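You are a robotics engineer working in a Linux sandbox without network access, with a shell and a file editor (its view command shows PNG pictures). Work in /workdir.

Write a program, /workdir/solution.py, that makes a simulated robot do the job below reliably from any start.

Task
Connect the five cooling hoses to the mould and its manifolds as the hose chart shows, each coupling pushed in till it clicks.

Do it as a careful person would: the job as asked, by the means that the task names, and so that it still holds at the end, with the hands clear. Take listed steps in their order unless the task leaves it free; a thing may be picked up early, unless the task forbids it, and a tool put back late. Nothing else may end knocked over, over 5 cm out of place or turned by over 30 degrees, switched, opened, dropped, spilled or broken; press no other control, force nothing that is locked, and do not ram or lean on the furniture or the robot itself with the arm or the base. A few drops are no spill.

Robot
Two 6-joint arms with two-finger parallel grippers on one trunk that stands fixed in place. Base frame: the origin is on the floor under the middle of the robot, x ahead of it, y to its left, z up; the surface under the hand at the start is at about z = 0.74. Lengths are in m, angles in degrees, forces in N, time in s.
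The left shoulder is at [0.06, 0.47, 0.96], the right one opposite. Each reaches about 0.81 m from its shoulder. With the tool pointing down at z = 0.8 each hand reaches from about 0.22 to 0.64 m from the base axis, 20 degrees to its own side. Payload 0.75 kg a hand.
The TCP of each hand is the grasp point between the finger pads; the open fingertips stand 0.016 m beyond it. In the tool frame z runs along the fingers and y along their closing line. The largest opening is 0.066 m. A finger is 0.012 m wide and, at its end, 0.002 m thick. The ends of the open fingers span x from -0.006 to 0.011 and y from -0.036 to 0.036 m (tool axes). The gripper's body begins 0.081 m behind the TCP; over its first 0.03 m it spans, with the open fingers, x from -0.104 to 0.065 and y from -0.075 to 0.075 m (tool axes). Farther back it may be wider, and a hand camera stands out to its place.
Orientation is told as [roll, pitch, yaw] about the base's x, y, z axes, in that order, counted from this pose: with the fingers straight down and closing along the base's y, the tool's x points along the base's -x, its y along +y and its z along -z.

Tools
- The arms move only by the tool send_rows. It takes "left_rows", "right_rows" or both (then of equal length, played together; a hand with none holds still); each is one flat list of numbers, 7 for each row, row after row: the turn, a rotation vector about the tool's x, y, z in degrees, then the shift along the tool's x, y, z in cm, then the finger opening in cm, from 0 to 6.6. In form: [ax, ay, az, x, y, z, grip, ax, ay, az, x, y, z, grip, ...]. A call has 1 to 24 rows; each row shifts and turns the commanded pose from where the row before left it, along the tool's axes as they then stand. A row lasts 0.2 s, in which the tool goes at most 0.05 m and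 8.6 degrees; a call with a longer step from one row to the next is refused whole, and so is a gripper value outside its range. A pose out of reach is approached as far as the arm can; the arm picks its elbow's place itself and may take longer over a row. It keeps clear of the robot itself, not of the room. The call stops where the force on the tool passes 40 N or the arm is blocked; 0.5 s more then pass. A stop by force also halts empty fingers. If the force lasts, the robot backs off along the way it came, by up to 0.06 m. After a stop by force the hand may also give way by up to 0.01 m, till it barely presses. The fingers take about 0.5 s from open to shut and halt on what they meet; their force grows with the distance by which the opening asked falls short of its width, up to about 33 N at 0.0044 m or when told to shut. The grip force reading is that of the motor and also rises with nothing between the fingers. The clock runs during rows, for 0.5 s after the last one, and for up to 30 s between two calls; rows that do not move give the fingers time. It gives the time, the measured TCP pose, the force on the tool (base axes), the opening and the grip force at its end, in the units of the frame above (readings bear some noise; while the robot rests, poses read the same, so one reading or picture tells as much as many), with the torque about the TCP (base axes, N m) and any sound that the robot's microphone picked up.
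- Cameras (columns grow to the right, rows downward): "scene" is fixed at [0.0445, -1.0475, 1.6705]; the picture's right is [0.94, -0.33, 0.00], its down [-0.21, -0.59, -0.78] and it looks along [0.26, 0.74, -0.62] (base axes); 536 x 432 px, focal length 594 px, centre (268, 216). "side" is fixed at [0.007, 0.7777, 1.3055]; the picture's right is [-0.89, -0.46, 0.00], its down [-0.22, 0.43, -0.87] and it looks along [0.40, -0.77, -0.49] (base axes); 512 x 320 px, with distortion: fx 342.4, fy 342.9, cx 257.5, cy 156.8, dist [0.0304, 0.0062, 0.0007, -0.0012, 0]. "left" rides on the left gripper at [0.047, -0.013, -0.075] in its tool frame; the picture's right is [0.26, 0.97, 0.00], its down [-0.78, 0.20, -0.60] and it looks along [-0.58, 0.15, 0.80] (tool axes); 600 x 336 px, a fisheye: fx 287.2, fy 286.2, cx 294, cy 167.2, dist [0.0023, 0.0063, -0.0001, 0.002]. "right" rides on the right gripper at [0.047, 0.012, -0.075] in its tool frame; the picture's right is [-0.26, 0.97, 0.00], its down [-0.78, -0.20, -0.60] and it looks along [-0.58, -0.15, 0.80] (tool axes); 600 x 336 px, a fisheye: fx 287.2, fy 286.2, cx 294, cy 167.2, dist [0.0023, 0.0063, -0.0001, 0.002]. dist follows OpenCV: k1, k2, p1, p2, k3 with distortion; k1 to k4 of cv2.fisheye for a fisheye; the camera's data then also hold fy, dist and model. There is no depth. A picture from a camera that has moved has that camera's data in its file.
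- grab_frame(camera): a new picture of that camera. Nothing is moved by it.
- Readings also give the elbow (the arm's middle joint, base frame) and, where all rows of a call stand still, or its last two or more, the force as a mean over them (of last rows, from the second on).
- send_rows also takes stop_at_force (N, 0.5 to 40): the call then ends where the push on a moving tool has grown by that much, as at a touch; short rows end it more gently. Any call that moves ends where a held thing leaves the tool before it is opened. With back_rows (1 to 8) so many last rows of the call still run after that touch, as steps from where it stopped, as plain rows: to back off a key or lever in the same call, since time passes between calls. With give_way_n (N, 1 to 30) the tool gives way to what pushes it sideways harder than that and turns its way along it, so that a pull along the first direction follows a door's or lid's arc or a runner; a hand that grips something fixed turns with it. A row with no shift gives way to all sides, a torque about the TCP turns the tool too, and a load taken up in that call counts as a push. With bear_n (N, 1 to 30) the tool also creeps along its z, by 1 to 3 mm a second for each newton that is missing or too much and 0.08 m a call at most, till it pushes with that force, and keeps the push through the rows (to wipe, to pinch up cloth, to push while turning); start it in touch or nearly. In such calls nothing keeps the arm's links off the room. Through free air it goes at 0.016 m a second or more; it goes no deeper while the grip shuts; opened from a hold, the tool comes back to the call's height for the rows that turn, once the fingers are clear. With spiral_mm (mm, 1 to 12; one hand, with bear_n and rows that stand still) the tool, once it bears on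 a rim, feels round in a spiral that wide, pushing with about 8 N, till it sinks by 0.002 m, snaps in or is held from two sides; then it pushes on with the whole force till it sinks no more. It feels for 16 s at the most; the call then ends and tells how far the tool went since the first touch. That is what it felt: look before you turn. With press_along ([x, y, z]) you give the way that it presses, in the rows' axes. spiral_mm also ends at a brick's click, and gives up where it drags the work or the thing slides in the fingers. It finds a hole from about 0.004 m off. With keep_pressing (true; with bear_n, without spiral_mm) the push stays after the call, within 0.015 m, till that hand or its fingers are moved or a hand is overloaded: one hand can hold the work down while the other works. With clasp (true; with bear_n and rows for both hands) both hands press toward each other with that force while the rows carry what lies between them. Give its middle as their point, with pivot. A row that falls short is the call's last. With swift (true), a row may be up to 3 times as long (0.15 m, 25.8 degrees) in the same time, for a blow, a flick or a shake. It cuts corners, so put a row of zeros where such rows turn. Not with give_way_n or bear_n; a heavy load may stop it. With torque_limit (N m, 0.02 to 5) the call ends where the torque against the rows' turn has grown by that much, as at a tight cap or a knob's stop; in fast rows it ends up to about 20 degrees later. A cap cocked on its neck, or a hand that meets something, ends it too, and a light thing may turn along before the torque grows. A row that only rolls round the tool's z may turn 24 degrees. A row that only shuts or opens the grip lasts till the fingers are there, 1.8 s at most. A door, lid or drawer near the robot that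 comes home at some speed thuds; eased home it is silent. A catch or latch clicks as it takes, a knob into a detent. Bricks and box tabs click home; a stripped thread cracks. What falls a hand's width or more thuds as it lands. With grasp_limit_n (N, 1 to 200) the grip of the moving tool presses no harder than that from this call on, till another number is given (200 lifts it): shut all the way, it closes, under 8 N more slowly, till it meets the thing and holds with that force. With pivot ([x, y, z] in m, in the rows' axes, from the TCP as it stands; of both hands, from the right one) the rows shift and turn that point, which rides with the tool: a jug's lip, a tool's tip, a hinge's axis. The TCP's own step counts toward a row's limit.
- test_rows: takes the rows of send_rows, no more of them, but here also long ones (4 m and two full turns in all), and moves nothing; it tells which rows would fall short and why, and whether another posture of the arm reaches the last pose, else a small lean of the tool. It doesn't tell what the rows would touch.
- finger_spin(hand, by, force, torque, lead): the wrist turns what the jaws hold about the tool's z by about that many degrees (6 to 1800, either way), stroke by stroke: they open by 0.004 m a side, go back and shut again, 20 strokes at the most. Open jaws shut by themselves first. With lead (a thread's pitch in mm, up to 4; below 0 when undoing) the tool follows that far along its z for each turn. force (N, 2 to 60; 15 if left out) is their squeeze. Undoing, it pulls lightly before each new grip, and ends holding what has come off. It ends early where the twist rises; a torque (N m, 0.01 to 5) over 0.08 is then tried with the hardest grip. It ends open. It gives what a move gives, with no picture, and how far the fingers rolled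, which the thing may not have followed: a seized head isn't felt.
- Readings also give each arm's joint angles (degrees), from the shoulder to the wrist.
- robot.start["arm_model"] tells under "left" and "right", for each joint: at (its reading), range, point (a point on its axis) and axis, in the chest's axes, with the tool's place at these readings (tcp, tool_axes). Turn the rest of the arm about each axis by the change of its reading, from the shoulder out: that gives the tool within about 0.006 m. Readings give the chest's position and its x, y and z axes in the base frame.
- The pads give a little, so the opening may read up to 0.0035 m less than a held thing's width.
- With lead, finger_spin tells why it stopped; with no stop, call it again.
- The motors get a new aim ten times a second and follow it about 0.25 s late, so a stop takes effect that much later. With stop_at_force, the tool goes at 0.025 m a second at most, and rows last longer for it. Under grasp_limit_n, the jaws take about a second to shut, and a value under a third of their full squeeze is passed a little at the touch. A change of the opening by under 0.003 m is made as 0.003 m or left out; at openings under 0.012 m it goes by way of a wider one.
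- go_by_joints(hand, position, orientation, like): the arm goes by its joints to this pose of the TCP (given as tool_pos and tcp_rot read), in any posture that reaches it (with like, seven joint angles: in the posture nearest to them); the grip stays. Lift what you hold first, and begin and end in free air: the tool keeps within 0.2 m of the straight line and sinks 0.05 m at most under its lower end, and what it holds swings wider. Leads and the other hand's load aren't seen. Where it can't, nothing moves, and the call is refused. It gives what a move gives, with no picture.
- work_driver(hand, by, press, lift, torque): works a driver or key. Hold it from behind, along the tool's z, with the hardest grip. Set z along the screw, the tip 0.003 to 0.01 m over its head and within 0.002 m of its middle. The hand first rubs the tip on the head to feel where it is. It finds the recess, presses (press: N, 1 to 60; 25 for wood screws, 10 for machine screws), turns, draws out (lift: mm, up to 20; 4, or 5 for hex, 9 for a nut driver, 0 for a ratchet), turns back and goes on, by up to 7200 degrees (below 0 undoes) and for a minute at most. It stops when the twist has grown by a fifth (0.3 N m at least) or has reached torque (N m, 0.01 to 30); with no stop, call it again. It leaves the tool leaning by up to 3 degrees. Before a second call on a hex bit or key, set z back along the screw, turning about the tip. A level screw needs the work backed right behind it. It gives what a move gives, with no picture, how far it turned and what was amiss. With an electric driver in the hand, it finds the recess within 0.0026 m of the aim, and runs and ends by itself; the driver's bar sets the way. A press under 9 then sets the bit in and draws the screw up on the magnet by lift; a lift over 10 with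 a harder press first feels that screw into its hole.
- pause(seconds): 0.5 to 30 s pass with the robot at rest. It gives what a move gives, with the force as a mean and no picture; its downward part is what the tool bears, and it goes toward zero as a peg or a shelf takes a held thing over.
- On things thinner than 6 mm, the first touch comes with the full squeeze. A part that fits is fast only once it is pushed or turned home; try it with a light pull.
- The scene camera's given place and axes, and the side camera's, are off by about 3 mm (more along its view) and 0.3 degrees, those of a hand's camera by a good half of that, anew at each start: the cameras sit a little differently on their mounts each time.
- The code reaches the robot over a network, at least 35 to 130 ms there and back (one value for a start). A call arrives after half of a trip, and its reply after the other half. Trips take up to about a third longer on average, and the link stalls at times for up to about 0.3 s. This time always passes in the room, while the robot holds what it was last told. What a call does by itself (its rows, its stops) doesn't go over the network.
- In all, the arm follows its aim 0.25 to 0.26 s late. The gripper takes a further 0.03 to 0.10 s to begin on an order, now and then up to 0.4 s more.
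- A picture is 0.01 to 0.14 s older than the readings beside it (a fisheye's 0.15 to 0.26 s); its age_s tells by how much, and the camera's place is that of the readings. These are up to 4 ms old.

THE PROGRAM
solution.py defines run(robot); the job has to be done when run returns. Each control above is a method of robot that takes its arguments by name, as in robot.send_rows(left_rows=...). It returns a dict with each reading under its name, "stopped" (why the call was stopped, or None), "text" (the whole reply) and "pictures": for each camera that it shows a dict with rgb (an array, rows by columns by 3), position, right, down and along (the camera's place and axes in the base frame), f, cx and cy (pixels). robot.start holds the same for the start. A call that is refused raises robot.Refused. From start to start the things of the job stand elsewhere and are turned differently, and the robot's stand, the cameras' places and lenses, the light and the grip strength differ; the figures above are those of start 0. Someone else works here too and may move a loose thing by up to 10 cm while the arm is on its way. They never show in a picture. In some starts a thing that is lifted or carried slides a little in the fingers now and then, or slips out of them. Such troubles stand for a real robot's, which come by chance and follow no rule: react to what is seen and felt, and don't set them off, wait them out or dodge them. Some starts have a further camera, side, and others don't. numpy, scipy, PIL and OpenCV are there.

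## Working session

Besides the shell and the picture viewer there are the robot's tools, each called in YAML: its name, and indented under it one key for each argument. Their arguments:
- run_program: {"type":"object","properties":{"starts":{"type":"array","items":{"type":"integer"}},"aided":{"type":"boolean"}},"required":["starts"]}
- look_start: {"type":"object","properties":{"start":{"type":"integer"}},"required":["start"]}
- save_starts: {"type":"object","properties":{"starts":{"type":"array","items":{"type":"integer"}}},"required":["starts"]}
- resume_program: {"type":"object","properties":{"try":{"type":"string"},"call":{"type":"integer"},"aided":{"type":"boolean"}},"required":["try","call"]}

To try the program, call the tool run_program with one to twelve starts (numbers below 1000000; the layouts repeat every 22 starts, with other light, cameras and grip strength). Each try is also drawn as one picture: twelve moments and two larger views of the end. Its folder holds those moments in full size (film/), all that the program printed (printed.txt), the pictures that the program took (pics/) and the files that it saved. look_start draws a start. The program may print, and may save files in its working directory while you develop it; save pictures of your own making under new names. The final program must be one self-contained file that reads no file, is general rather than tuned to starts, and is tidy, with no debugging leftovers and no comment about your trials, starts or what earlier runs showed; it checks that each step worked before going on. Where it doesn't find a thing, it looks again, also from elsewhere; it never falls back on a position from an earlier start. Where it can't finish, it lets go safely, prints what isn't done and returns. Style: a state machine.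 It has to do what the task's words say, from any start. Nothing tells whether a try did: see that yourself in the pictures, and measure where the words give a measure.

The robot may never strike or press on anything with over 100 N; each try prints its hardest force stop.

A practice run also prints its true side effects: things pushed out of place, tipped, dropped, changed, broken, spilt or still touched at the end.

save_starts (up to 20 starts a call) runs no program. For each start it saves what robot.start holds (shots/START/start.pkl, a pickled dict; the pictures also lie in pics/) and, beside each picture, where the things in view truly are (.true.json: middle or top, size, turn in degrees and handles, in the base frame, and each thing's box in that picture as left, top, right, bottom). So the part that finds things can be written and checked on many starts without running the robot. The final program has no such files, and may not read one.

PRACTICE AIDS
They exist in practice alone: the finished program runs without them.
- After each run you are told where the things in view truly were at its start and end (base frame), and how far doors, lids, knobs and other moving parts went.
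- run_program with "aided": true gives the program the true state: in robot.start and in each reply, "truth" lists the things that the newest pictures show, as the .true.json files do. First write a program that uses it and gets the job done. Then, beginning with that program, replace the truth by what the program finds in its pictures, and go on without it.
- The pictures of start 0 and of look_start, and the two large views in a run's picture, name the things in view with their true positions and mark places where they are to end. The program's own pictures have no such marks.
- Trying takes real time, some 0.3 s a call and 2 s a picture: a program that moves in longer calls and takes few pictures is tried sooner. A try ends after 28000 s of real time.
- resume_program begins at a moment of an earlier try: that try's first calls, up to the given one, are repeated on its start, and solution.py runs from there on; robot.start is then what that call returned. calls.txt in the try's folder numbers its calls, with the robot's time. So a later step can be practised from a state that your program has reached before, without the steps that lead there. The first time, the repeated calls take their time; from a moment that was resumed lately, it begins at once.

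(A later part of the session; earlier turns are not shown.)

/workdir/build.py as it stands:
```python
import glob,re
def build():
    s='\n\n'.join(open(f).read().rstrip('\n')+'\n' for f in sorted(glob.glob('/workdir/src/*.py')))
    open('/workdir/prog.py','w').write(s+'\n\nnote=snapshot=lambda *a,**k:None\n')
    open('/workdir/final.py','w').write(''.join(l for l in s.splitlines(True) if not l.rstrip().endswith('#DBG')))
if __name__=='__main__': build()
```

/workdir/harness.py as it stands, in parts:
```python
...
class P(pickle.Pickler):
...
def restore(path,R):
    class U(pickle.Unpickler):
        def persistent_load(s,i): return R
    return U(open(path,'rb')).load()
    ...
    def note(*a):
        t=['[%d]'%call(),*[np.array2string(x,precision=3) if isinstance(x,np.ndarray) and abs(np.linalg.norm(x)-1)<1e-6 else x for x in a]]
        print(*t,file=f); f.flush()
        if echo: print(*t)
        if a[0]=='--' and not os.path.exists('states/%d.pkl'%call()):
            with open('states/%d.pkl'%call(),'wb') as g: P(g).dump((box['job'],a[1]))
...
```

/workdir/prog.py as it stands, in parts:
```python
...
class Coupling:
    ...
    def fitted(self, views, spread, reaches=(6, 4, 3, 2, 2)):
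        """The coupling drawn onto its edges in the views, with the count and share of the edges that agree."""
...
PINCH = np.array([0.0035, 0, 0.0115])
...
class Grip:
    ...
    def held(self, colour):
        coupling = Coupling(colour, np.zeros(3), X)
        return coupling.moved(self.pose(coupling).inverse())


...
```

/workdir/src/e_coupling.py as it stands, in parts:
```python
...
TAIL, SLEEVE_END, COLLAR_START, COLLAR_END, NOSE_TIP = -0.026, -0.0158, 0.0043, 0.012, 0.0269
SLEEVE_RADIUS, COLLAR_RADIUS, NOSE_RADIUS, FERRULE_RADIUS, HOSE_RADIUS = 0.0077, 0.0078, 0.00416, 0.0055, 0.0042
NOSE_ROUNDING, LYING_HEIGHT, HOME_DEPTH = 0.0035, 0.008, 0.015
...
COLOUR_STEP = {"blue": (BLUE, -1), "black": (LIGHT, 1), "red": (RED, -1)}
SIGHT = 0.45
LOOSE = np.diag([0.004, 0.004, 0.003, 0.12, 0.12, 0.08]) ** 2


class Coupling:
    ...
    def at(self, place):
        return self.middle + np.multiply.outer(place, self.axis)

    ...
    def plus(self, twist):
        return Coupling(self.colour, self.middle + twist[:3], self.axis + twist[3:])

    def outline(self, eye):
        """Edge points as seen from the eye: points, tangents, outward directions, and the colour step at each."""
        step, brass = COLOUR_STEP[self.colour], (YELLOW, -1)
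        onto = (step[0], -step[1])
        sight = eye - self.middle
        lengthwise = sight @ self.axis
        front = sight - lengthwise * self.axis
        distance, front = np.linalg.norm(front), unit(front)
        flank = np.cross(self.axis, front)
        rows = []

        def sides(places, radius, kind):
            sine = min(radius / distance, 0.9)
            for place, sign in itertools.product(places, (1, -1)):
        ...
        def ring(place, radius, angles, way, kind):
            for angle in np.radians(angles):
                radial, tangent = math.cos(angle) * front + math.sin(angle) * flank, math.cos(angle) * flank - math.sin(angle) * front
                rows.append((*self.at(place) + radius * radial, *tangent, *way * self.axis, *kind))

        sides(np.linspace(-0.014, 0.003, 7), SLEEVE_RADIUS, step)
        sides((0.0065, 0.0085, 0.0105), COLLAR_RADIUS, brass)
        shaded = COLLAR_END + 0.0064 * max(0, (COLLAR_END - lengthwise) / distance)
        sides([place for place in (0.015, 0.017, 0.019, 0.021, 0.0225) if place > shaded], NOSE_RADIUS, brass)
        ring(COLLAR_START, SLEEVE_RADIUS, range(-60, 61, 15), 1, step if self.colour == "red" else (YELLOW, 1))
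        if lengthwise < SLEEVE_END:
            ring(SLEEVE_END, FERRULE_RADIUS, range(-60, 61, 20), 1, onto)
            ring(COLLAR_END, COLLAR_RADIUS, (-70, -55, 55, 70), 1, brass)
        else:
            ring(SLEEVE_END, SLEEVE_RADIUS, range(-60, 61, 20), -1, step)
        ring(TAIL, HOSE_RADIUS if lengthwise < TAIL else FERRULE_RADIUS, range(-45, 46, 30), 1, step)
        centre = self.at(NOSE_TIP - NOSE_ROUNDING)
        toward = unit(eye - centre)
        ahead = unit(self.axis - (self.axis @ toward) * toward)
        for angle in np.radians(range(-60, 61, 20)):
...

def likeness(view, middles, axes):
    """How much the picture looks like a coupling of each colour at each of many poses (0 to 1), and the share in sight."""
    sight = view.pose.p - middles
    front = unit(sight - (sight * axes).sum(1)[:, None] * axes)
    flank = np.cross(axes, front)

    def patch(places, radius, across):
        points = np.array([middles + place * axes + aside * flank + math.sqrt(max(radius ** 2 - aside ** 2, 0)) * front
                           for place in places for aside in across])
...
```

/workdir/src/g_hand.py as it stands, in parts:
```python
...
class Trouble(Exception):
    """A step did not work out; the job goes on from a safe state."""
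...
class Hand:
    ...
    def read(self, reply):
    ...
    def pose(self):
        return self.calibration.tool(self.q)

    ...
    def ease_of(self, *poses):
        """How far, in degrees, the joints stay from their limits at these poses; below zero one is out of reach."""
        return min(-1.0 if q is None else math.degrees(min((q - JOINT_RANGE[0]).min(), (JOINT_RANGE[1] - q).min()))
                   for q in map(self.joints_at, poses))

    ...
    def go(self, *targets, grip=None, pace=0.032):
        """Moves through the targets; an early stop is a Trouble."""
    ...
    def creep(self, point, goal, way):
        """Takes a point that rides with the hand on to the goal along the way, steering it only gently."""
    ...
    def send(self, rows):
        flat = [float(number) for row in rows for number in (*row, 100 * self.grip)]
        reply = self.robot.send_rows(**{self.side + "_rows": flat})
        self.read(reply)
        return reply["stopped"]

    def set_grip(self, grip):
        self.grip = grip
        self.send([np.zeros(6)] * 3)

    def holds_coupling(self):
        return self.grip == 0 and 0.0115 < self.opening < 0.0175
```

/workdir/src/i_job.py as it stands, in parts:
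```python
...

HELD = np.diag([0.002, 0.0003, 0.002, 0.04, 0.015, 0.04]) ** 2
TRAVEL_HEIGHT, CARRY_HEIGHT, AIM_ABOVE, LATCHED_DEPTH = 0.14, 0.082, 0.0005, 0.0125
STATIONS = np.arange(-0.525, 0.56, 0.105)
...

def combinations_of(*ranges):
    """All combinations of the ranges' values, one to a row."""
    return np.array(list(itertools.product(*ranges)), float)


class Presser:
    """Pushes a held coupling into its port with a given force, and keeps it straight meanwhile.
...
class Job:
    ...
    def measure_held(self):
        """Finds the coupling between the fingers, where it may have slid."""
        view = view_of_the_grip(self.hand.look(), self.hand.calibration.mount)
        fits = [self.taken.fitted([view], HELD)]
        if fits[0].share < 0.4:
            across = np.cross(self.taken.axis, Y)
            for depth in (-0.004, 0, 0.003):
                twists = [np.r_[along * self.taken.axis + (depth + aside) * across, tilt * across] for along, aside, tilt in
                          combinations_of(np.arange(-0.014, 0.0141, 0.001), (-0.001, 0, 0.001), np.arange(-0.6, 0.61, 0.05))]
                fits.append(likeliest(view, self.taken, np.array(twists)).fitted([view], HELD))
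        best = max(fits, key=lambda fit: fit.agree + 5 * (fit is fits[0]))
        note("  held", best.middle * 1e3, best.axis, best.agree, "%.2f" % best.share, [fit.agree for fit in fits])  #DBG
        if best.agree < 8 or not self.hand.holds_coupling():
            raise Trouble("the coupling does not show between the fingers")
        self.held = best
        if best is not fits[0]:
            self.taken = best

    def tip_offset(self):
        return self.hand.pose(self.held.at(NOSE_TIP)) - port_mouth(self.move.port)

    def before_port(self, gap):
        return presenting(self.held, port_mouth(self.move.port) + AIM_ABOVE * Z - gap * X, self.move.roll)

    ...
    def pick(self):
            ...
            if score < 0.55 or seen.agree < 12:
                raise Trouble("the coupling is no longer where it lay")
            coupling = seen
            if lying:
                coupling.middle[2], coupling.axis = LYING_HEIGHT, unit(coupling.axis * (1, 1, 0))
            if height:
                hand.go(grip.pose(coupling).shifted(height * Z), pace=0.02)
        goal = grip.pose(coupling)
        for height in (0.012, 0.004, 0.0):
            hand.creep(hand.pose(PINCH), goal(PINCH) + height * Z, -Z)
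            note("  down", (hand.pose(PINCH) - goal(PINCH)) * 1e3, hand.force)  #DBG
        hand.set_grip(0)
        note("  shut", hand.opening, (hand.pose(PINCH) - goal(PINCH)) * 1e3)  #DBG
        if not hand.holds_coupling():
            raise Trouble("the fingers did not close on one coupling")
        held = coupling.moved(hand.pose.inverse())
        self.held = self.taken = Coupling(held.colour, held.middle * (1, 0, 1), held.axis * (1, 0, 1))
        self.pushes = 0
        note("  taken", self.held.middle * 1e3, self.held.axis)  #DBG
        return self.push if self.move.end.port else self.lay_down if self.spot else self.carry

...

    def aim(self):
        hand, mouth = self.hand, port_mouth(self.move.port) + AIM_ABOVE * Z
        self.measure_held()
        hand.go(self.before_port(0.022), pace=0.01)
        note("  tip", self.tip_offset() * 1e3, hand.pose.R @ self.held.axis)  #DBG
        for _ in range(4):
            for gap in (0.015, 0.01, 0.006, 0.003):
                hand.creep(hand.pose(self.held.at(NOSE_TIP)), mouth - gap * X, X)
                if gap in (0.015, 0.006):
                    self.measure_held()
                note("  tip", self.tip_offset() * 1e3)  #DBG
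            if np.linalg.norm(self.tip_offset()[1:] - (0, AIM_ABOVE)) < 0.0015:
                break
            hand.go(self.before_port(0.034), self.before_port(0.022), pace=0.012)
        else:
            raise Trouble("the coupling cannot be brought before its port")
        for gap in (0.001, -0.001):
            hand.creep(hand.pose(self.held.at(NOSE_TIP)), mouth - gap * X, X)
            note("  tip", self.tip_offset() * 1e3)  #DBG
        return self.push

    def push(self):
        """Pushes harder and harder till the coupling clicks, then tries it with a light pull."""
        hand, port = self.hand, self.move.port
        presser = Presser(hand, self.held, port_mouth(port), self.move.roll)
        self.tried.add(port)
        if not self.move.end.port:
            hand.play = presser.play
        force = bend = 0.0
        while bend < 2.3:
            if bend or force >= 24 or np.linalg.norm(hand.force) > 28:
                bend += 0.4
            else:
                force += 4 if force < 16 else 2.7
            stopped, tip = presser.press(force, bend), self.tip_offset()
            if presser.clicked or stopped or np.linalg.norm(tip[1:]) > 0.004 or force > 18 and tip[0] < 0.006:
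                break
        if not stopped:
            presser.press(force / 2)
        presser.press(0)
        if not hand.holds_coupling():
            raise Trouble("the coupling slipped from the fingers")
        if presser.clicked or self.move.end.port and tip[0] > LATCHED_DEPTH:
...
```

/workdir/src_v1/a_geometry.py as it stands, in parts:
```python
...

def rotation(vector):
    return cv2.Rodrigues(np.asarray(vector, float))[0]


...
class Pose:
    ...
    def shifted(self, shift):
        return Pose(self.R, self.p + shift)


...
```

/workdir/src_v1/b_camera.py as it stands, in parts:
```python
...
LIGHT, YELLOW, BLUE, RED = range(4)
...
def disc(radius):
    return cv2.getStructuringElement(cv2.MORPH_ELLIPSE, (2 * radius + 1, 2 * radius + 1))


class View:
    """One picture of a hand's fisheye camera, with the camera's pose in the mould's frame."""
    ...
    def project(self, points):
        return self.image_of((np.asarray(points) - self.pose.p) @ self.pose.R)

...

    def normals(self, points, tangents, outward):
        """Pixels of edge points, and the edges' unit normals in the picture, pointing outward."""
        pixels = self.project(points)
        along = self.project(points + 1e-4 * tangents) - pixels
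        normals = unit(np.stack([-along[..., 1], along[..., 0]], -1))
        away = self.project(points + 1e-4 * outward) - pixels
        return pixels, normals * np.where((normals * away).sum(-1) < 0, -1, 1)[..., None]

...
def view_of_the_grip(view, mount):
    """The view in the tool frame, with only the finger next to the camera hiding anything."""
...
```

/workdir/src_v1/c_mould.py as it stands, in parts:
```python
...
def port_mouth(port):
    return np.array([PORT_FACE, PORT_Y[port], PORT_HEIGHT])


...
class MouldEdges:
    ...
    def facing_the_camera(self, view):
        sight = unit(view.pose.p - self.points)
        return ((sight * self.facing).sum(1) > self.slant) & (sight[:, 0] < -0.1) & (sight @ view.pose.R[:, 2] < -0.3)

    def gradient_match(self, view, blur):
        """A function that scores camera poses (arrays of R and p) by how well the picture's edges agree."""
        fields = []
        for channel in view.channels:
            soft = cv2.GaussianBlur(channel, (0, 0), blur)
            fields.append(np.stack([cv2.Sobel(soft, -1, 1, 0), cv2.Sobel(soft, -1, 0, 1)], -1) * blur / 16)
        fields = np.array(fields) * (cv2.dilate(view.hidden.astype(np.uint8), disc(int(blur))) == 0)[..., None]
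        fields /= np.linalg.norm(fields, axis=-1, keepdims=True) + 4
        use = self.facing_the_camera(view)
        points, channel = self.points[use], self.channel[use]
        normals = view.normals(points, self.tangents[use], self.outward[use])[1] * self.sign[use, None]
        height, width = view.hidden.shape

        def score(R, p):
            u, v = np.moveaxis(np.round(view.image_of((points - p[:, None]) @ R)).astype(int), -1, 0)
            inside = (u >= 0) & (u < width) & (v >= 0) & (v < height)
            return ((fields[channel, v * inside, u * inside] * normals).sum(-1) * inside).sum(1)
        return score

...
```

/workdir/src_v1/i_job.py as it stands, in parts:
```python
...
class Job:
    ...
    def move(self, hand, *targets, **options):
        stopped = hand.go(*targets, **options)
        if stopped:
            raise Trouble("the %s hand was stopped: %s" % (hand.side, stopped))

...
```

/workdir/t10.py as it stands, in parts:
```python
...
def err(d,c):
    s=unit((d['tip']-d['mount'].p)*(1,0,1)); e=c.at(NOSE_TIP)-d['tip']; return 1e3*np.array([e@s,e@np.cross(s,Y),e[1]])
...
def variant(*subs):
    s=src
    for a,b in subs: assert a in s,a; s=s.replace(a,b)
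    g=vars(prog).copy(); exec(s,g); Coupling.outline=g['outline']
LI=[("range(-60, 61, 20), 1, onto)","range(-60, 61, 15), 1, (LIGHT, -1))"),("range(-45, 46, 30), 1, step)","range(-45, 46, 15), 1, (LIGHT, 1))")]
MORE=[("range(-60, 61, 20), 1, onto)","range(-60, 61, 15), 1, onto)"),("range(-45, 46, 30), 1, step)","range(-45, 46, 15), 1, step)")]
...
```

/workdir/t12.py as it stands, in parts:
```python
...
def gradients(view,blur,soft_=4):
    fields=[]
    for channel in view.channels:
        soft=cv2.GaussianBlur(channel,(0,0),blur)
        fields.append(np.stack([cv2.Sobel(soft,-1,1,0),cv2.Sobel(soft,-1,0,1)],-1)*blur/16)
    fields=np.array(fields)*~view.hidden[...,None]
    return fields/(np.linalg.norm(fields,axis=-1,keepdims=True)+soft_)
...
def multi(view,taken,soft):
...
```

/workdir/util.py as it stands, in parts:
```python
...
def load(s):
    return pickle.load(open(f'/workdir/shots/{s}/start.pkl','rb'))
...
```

```bash
cd /workdir && cat > t13.py <<'E'
from t12 import *
import collections
variant(*LI); A=collections.defaultdict(list)
for d in D:
    a,b=multi(d['V'][1],d['taken'],2); c=b.fitted([d['V'][1]],HELD*4,(2,2,2))
    e=np.r_[err(d,d['taken']),err(d,a),err(d,b),err(d,c),np.degrees(b.axis[2]-d['taken'].axis[2]),1e3*c.middle[1]]
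    A[d['run']+d['side']].append(e); A[d['taken'].colour].append(e); A['all'].append(e)
for k in sorted(A): print('%-14s'%k,len(A[k]),np.mean(A[k],0),np.std(A[k],0)[[0,3,6,9]])
E
time python3 t13.py
```

```text
all            72 [ 1.14 -0.51  0.04  0.4   0.15  0.02  0.48  0.37  0.04  0.59  0.28  0.02 -0.81  0.01] [0.85 0.83 1.34 1.23]
black          13 [ 0.99 -0.82 -0.18  0.62 -0.11 -0.11  1.44  0.27 -0.16  1.62  0.17 -0.07 -1.09  0.15] [0.76 0.8  1.06 0.91]
blue           28 [ 1.27 -0.32 -0.13  0.4   0.19 -0.06  0.28  0.38 -0.08  0.3   0.29 -0.03 -0.82  0.13] [0.93 0.94 1.21 1.17]
red            31 [ 1.08 -0.55  0.29  0.3   0.21  0.15  0.26  0.4   0.24  0.43  0.32  0.11 -0.67 -0.15] [0.79 0.71 1.39 1.18]
start0left     5 [ 1.05  0.05 -0.08  0.37  0.38 -0.07  0.67  0.56 -0.05  0.73  0.48 -0.06 -0.6   0.15] [0.53 0.88 0.9  0.87]
start0right    4 [ 0.7  -1.31  0.24 -0.08 -0.1   0.12  0.79  0.29  0.12  0.85  0.11  0.04 -1.22 -0.22] [0.85 0.61 1.37 1.03]
start11left    5 [ 0.72 -0.32 -0.1   0.19  0.   -0.11  0.36  0.25 -0.1   0.59  0.14 -0.1  -0.72  0.17] [0.74 0.77 1.02 1.34]
start11right   3 [ 1.29 -1.39 -0.03  0.34 -0.14 -0.12  0.97  0.05 -0.12  1.02  0.04 -0.14 -1.01 -0.16] [0.54 0.14 1.05 0.5 ]
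start23left    3 [ 2.19 -0.92 -0.31  1.75 -0.25 -0.1   0.09 -0.5  -0.23  0.2  -0.48 -0.03  1.21  0.13] [0.97 1.41 2.07 1.8 ]
start23right   3 [ 0.82 -0.79  0.77 -0.13  0.05  0.54 -1.48 -0.07  0.71 -0.36  0.01  0.56  0.11 -0.21] [0.6  0.61 0.55 0.29]
start24left    3 [ 0.58  0.04 -0.34  0.19  0.19 -0.32  1.07  0.24 -0.27  0.76  0.25 -0.29 -0.52  0.18] [0.7  0.39 0.5  0.44]
start24right   2 [ 0.69 -0.74 -0.07 -0.02  0.06 -0.2   2.43  1.05 -0.09  0.81  0.57 -0.   -2.77 -0.02] [0.16 0.01 0.89 0.57]
start27left    4 [ 2.47 -1.06 -0.3   1.22 -0.31 -0.17  0.87 -0.28 -0.27  1.28 -0.26 -0.14 -0.61  0.17] [0.42 0.69 1.13 1.08]
start27right   5 [ 0.94 -0.3   0.2   0.33  0.52 -0.04  0.23  0.56  0.13  0.59  0.48 -0.12 -0.4  -0.2 ] [0.95 0.6  0.54 0.89]
start2left     2 [ 0.38 -0.34 -0.34 -0.2  -0.02 -0.21 -0.04  0.11 -0.26 -0.01  0.11 -0.31 -0.63  0.13] [0.03 0.1  0.72 1.31]
start2right    2 [ 1.76 -1.27  0.56  0.15  0.3   0.24 -1.89  0.14  0.46 -0.93  0.21  0.2   0.29 -0.21] [0.09 0.46 0.66 0.48]
start32left    4 [ 1.3  -0.47 -0.08  0.15 -0.24 -0.14 -0.41  0.13 -0.06 -0.43  0.04 -0.01 -1.49  0.08] [0.6  0.4  0.96 0.86]
start32right   2 [ 1.2   0.94  0.5   1.05  1.34  0.43  1.03  2.01  0.57  1.56  2.15  0.59 -1.58 -0.08] [1.52 0.54 0.75 0.93]
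start33left    5 [ 0.82 -0.5  -0.1  -0.04 -0.1  -0.    0.99  0.24  0.02  0.56  0.08  0.08 -1.48  0.16] [0.49 0.45 1.1  0.85]
start33right   1 [ 1.47  0.86  0.48  0.05  1.07  0.31  0.34  1.24  0.31  0.2   1.17  0.22 -0.97 -0.09] [0. 0. 0. 0.]
start35left    5 [ 1.04 -0.23 -0.13  0.5   0.62 -0.01  0.61  0.89 -0.08  0.83  0.72  0.07 -1.1   0.18] [0.66 0.89 1.76 1.66]
start35right   4 [ 0.89 -0.13  0.35  0.38  0.57  0.15  0.79  0.74  0.27  1.    0.64  0.04 -0.58 -0.18] [0.73 1.18 1.45 1.69]
start9left     6 [ 1.11 -0.68 -0.17  0.4   0.12 -0.01  0.72  0.54 -0.15  0.63  0.39 -0.09 -1.33  0.13] [0.73 0.63 1.1  1.34]
start9right    4 [ 1.64 -0.79  0.56  1.07 -0.18  0.52  0.62  0.05  0.54  0.91 -0.13  0.44 -0.51 -0.2 ] [0.52 0.16 0.78 1.  ]
real	0m28.512s
user	0m25.638s
sys	0m2.941s
```

```bash
cd /workdir && python3 - <<'E'
import re
def sub(f,a,b):
    s=open(f).read(); assert a in s,(f,a); open(f,'w').write(s.replace(a,b))
sub('src/b_camera.py','''    def normals(self, points, tangents, outward):''','''    def gradients(self, blur, faint):
        """For each channel and pixel, the way in which the channel rises; of length one where it rises by more than faintly."""
        softened = [cv2.GaussianBlur(channel, (0, 0), blur) for channel in self.channels]
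        fields = np.array([np.stack([cv2.Sobel(soft, -1, 1, 0), cv2.Sobel(soft, -1, 0, 1)], -1) for soft in softened]) * blur / 16
        fields *= (cv2.dilate(self.hidden.astype(np.uint8), disc(int(blur - 0.1))) == 0)[..., None]
        return fields / (np.linalg.norm(fields, axis=-1, keepdims=True) + faint)

    def normals(self, points, tangents, outward):''')
sub('src/c_mould.py','''        fields = []
        for channel in view.channels:
            soft = cv2.GaussianBlur(channel, (0, 0), blur)
            fields.append(np.stack([cv2.Sobel(soft, -1, 1, 0), cv2.Sobel(soft, -1, 0, 1)], -1) * blur / 16)
        fields = np.array(fields) * (cv2.dilate(view.hidden.astype(np.uint8), disc(int(blur))) == 0)[..., None]
        fields /= np.linalg.norm(fields, axis=-1, keepdims=True) + 4
        use = self.facing_the_camera(view)
''','''        fields, use = view.gradients(blur, 4), self.facing_the_camera(view)
''')
sub('src/e_coupling.py','''    def outline(self, eye):
        """Edge points as seen from the eye: points, tangents, outward directions, and the colour step at each."""
        step, brass = COLOUR_STEP[self.colour], (YELLOW, -1)
        onto = (step[0], -step[1])
''','''    def outline(self, eye):
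        """Edge points as seen from the eye: points, tangents, outward directions, and the colour step at each."""
        step, brass = COLOUR_STEP[self.colour], (YELLOW, -1)
        close = np.linalg.norm(eye - self.middle) < 0.115
        steel = (LIGHT, 1) if close else step
''')
sub('src/e_coupling.py',"ring(SLEEVE_END, FERRULE_RADIUS, range(-60, 61, 20), 1, onto)","ring(SLEEVE_END, FERRULE_RADIUS, range(-60, 61, 15 if close else 20), 1, (steel[0], -steel[1]))")
sub('src/e_coupling.py',"range(-45, 46, 30), 1, step)","range(-45, 46, 15 if close else 30), 1, steel)")
sub('src/e_coupling.py','''def likeness(view, middles, axes):''','''def found_in_grip(view, expected):
    """The coupling between the fingers, and how well its edges match. It counts as having slid only on a clearly better match."""
    fields, across = view.gradients(1.0, 2), np.cross(expected.axis, Y)
    shifts = combinations_of(np.arange(-0.014, 0.0141, 0.0007), np.arange(-0.005, 0.0051, 0.0007)) @ np.array([expected.axis, across])

    def match(coupling, shifts=np.zeros((1, 3))):
        points, tangents, outward, channel, sign = coupling.outline(view.pose.p)
        normals = view.normals(points, tangents, outward)[1] * sign[:, None]
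        u, v = np.moveaxis(view.project(points + shifts[:, None]), -1, 0)
        scores = sum(ndimage.map_coordinates(fields[..., k], [np.broadcast_to(channel, u.shape), v, u], order=1) @ normals[:, k] for k in (0, 1))
        return coupling.plus(np.r_[shifts[scores.argmax()], 0, 0, 0]), scores.max()

    rough = sorted((match(expected.plus(np.r_[0, 0, 0, tilt * across]), shifts) for tilt in np.arange(-0.6, 0.61, 0.04)), key=lambda m: -m[1])
    slid = max((match(guess.fitted([view], HELD / 4, (3, 2, 2))) for guess, _ in rough[:4]), key=lambda m: m[1])
    unmoved = match(expected.fitted([view], HELD))
    return (*slid, True) if slid[1] > 1.12 * unmoved[1] + 0.5 else (*unmoved, False)


def likeness(view, middles, axes):''')
sub('src/e_coupling.py','''"""The coupling between the fingers, and how well its edges match. It counts as having slid only on a clearly better match."""''','''"""The coupling between the fingers, how well its edges match, and whether it has slid; that takes a clearly better match."""''')
sub('src/e_coupling.py','''LOOSE = np.diag([0.004, 0.004, 0.003, 0.12, 0.12, 0.08]) ** 2
''','''LOOSE = np.diag([0.004, 0.004, 0.003, 0.12, 0.12, 0.08]) ** 2
HELD = np.diag([0.002, 0.0003, 0.002, 0.04, 0.015, 0.04]) ** 2
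''')
sub('src/i_job.py','''HELD = np.diag([0.002, 0.0003, 0.002, 0.04, 0.015, 0.04]) ** 2
''','')
C='''def combinations_of(*ranges):
    """All combinations of the ranges' values, one to a row."""
    return np.array(list(itertools.product(*ranges)), float)


'''
sub('src/i_job.py',C,'')
sub('src/a_geometry.py','def rotation(vector):',C+'def rotation(vector):')
s=open('src/i_job.py').read()
a=s.index("        fits = [self.taken.fitted([view], HELD)]"); b=s.index("    def tip_offset")
s=s[:a]+'''        held, match, slid = found_in_grip(view, self.taken)
        note("  held", held.middle * 1e3, held.axis, "%.1f" % match, "SLID" * int(slid))  #DBG
        if match < 8 or not self.hand.holds_coupling():
            raise Trouble("the coupling does not show between the fingers")
        self.held, self.taken = held, held if slid else self.taken

'''+s[b:]
a=s.index("        for height in (0.012, 0.004, 0.0):"); b=s.index('        note("  shut"')
s=s[:a]+'''        for height in (0.012, 0.004, 0.0):
            borne = hand.force[2]
            hand.creep(hand.pose(PINCH), goal(PINCH) + height * Z, -Z)
            note("  down", (hand.pose(PINCH) - goal(PINCH)) * 1e3, hand.force)  #DBG
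            if height < 0.01 and hand.force[2] > max(borne + 7, 12):
                hand.go(hand.pose.shifted(0.0005 * Z))
                break
        if hand.set_grip(0):
            hand.set_grip(0)
'''+s[b:]
a=s.index("    def aim(self):"); b=s.index("    def push(self):")
s=s[:a]+'''    def aim(self):
        """Brings the coupling's tip into the port's mouth. Friction and the hose's pull hold the hand off its aim; that is made up for."""
        hand, mouth, allowance = self.hand, port_mouth(self.move.port) + AIM_ABOVE * Z, np.zeros(3)

        def miss():
            return (self.tip_offset() - AIM_ABOVE * Z) * (0, 1, 1)

        def creep_to(gap):
            if hand.creep(hand.pose(self.held.at(NOSE_TIP)), mouth - gap * X, X):
                raise Trouble("the coupling met something before its port")
            note("  tip", self.tip_offset() * 1e3)  #DBG

        self.measure_held()
        for _ in range(6):
            if hand.ease_of(self.before_port(-HOME_DEPTH)) < 2:
                raise Trouble("the coupling has turned too far in the fingers")
            hand.go(*(self.before_port(gap).shifted(allowance) for gap in (0.035, 0.022)), pace=0.012)
            note("  tip", self.tip_offset() * 1e3, hand.pose.R @ self.held.axis)  #DBG
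            if np.linalg.norm(miss()) < 0.006:
                for gap in (0.015, 0.01, 0.006, 0.0035):
                    creep_to(gap)
                    if gap in (0.015, 0.006):
                        self.measure_held()
                if np.linalg.norm(miss()) < 0.0015:
                    creep_to(0.001)
                    creep_to(-0.001)
                    return self.push
            allowance = np.clip(allowance - 0.8 * miss(), -0.02, 0.02)
        raise Trouble("the coupling cannot be brought before its port")

'''+s[b:]
a=s.index("        force = bend = 0.0"); b=s.index("            stopped, tip = presser.press")
s=s[:a]+'''        force, bend, tip = 0.0, 0.0, self.tip_offset()
        while bend < 2.3:
            reading = np.linalg.norm(hand.force)
            if bend or force >= 24 or force >= 12 and reading > (25 if tip[0] > 0.01 else 28):
                bend += 0.4
            else:
                force += 4 if force < 16 and reading < 21 else 2
'''+s[b:]
open('src/i_job.py','w').write(s)
sub('src/g_hand.py','''        self.send([np.zeros(6)] * 3)
''','''        return self.send([np.zeros(6)] * 3)
''')
E
python3 build.py && python3 - <<'E'
from t10 import *
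import time
t=time.time(); R=[found_in_grip(d['V'][1],d['taken']) for d in D]; print((time.time()-t)/len(D))
print(np.percentile([r[1] for r in R],[0,10,50]),sum(r[2] for r in R),np.sort([np.linalg.norm(err(d,r[0])) for d,r in zip(D,R)])[-5:], np.percentile([np.linalg.norm(d['mount'].p-d['taken'].middle) for d in D],[0,100])*1e3)
import harness
for run,cs in (('017_start35',(537,540,582,584,586)),):
    L=pickle.load(open(f'runs/{run}/log.pkl','rb')); job,_=harness.restore(f'runs/{run}/states/581.pkl',None); h=job.hand
    for c in cs:
        while L[c][0]!='grab_frame': c-=1
        r=found_in_grip(view_of_the_grip(View(L[c][2]['pictures'][h.side],h.side,0.0145,h.white),h.calibration.mount),job.taken); print(c,r[0].middle*1e3,r[1:])
E
printf "import sys; sys.path.insert(0,'/workdir')\nfrom harness import run\n" > solution.py
```

```text
0.4755409128136105
[14.68 19.19 23.35] 2 [1.93 2.24 2.36 2.63 3.22] [ 97.09 107.62]
534 [-1.  -0.1 12.3] (np.float64(17.00915035916947), False)
538 [-1.1 -0.1 12.4] (np.float64(14.95194132789996), False)
582 [-13.5  -0.   17.8] (np.float64(12.914320186485266), True)
582 [-13.5  -0.   17.8] (np.float64(12.914320186485266), True)
585 [12.8  0.   8.5] (np.float64(9.182564618083802), True)
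```

```bash
cd /workdir && python3 - <<'E'
def sub(f,a,b):
    s=open(f).read(); assert a in s,(f,a); open(f,'w').write(s.replace(a,b))
sub('src/e_coupling.py','< 0.115','< 0.125')
sub('src/e_coupling.py','if slid[1] > 1.12 * unmoved[1] + 0.5 else','if slid[1] > max(1.12 * unmoved[1] + 0.5, 13.5) else')
sub('src/i_job.py','match < 8 or','match < 7 or')
E
python3 build.py; df -h /workdir | tail -1; du -sh runs
```

```text
/dev/vda        252G  4.9G   77G   7% /
3.3G	runs
```

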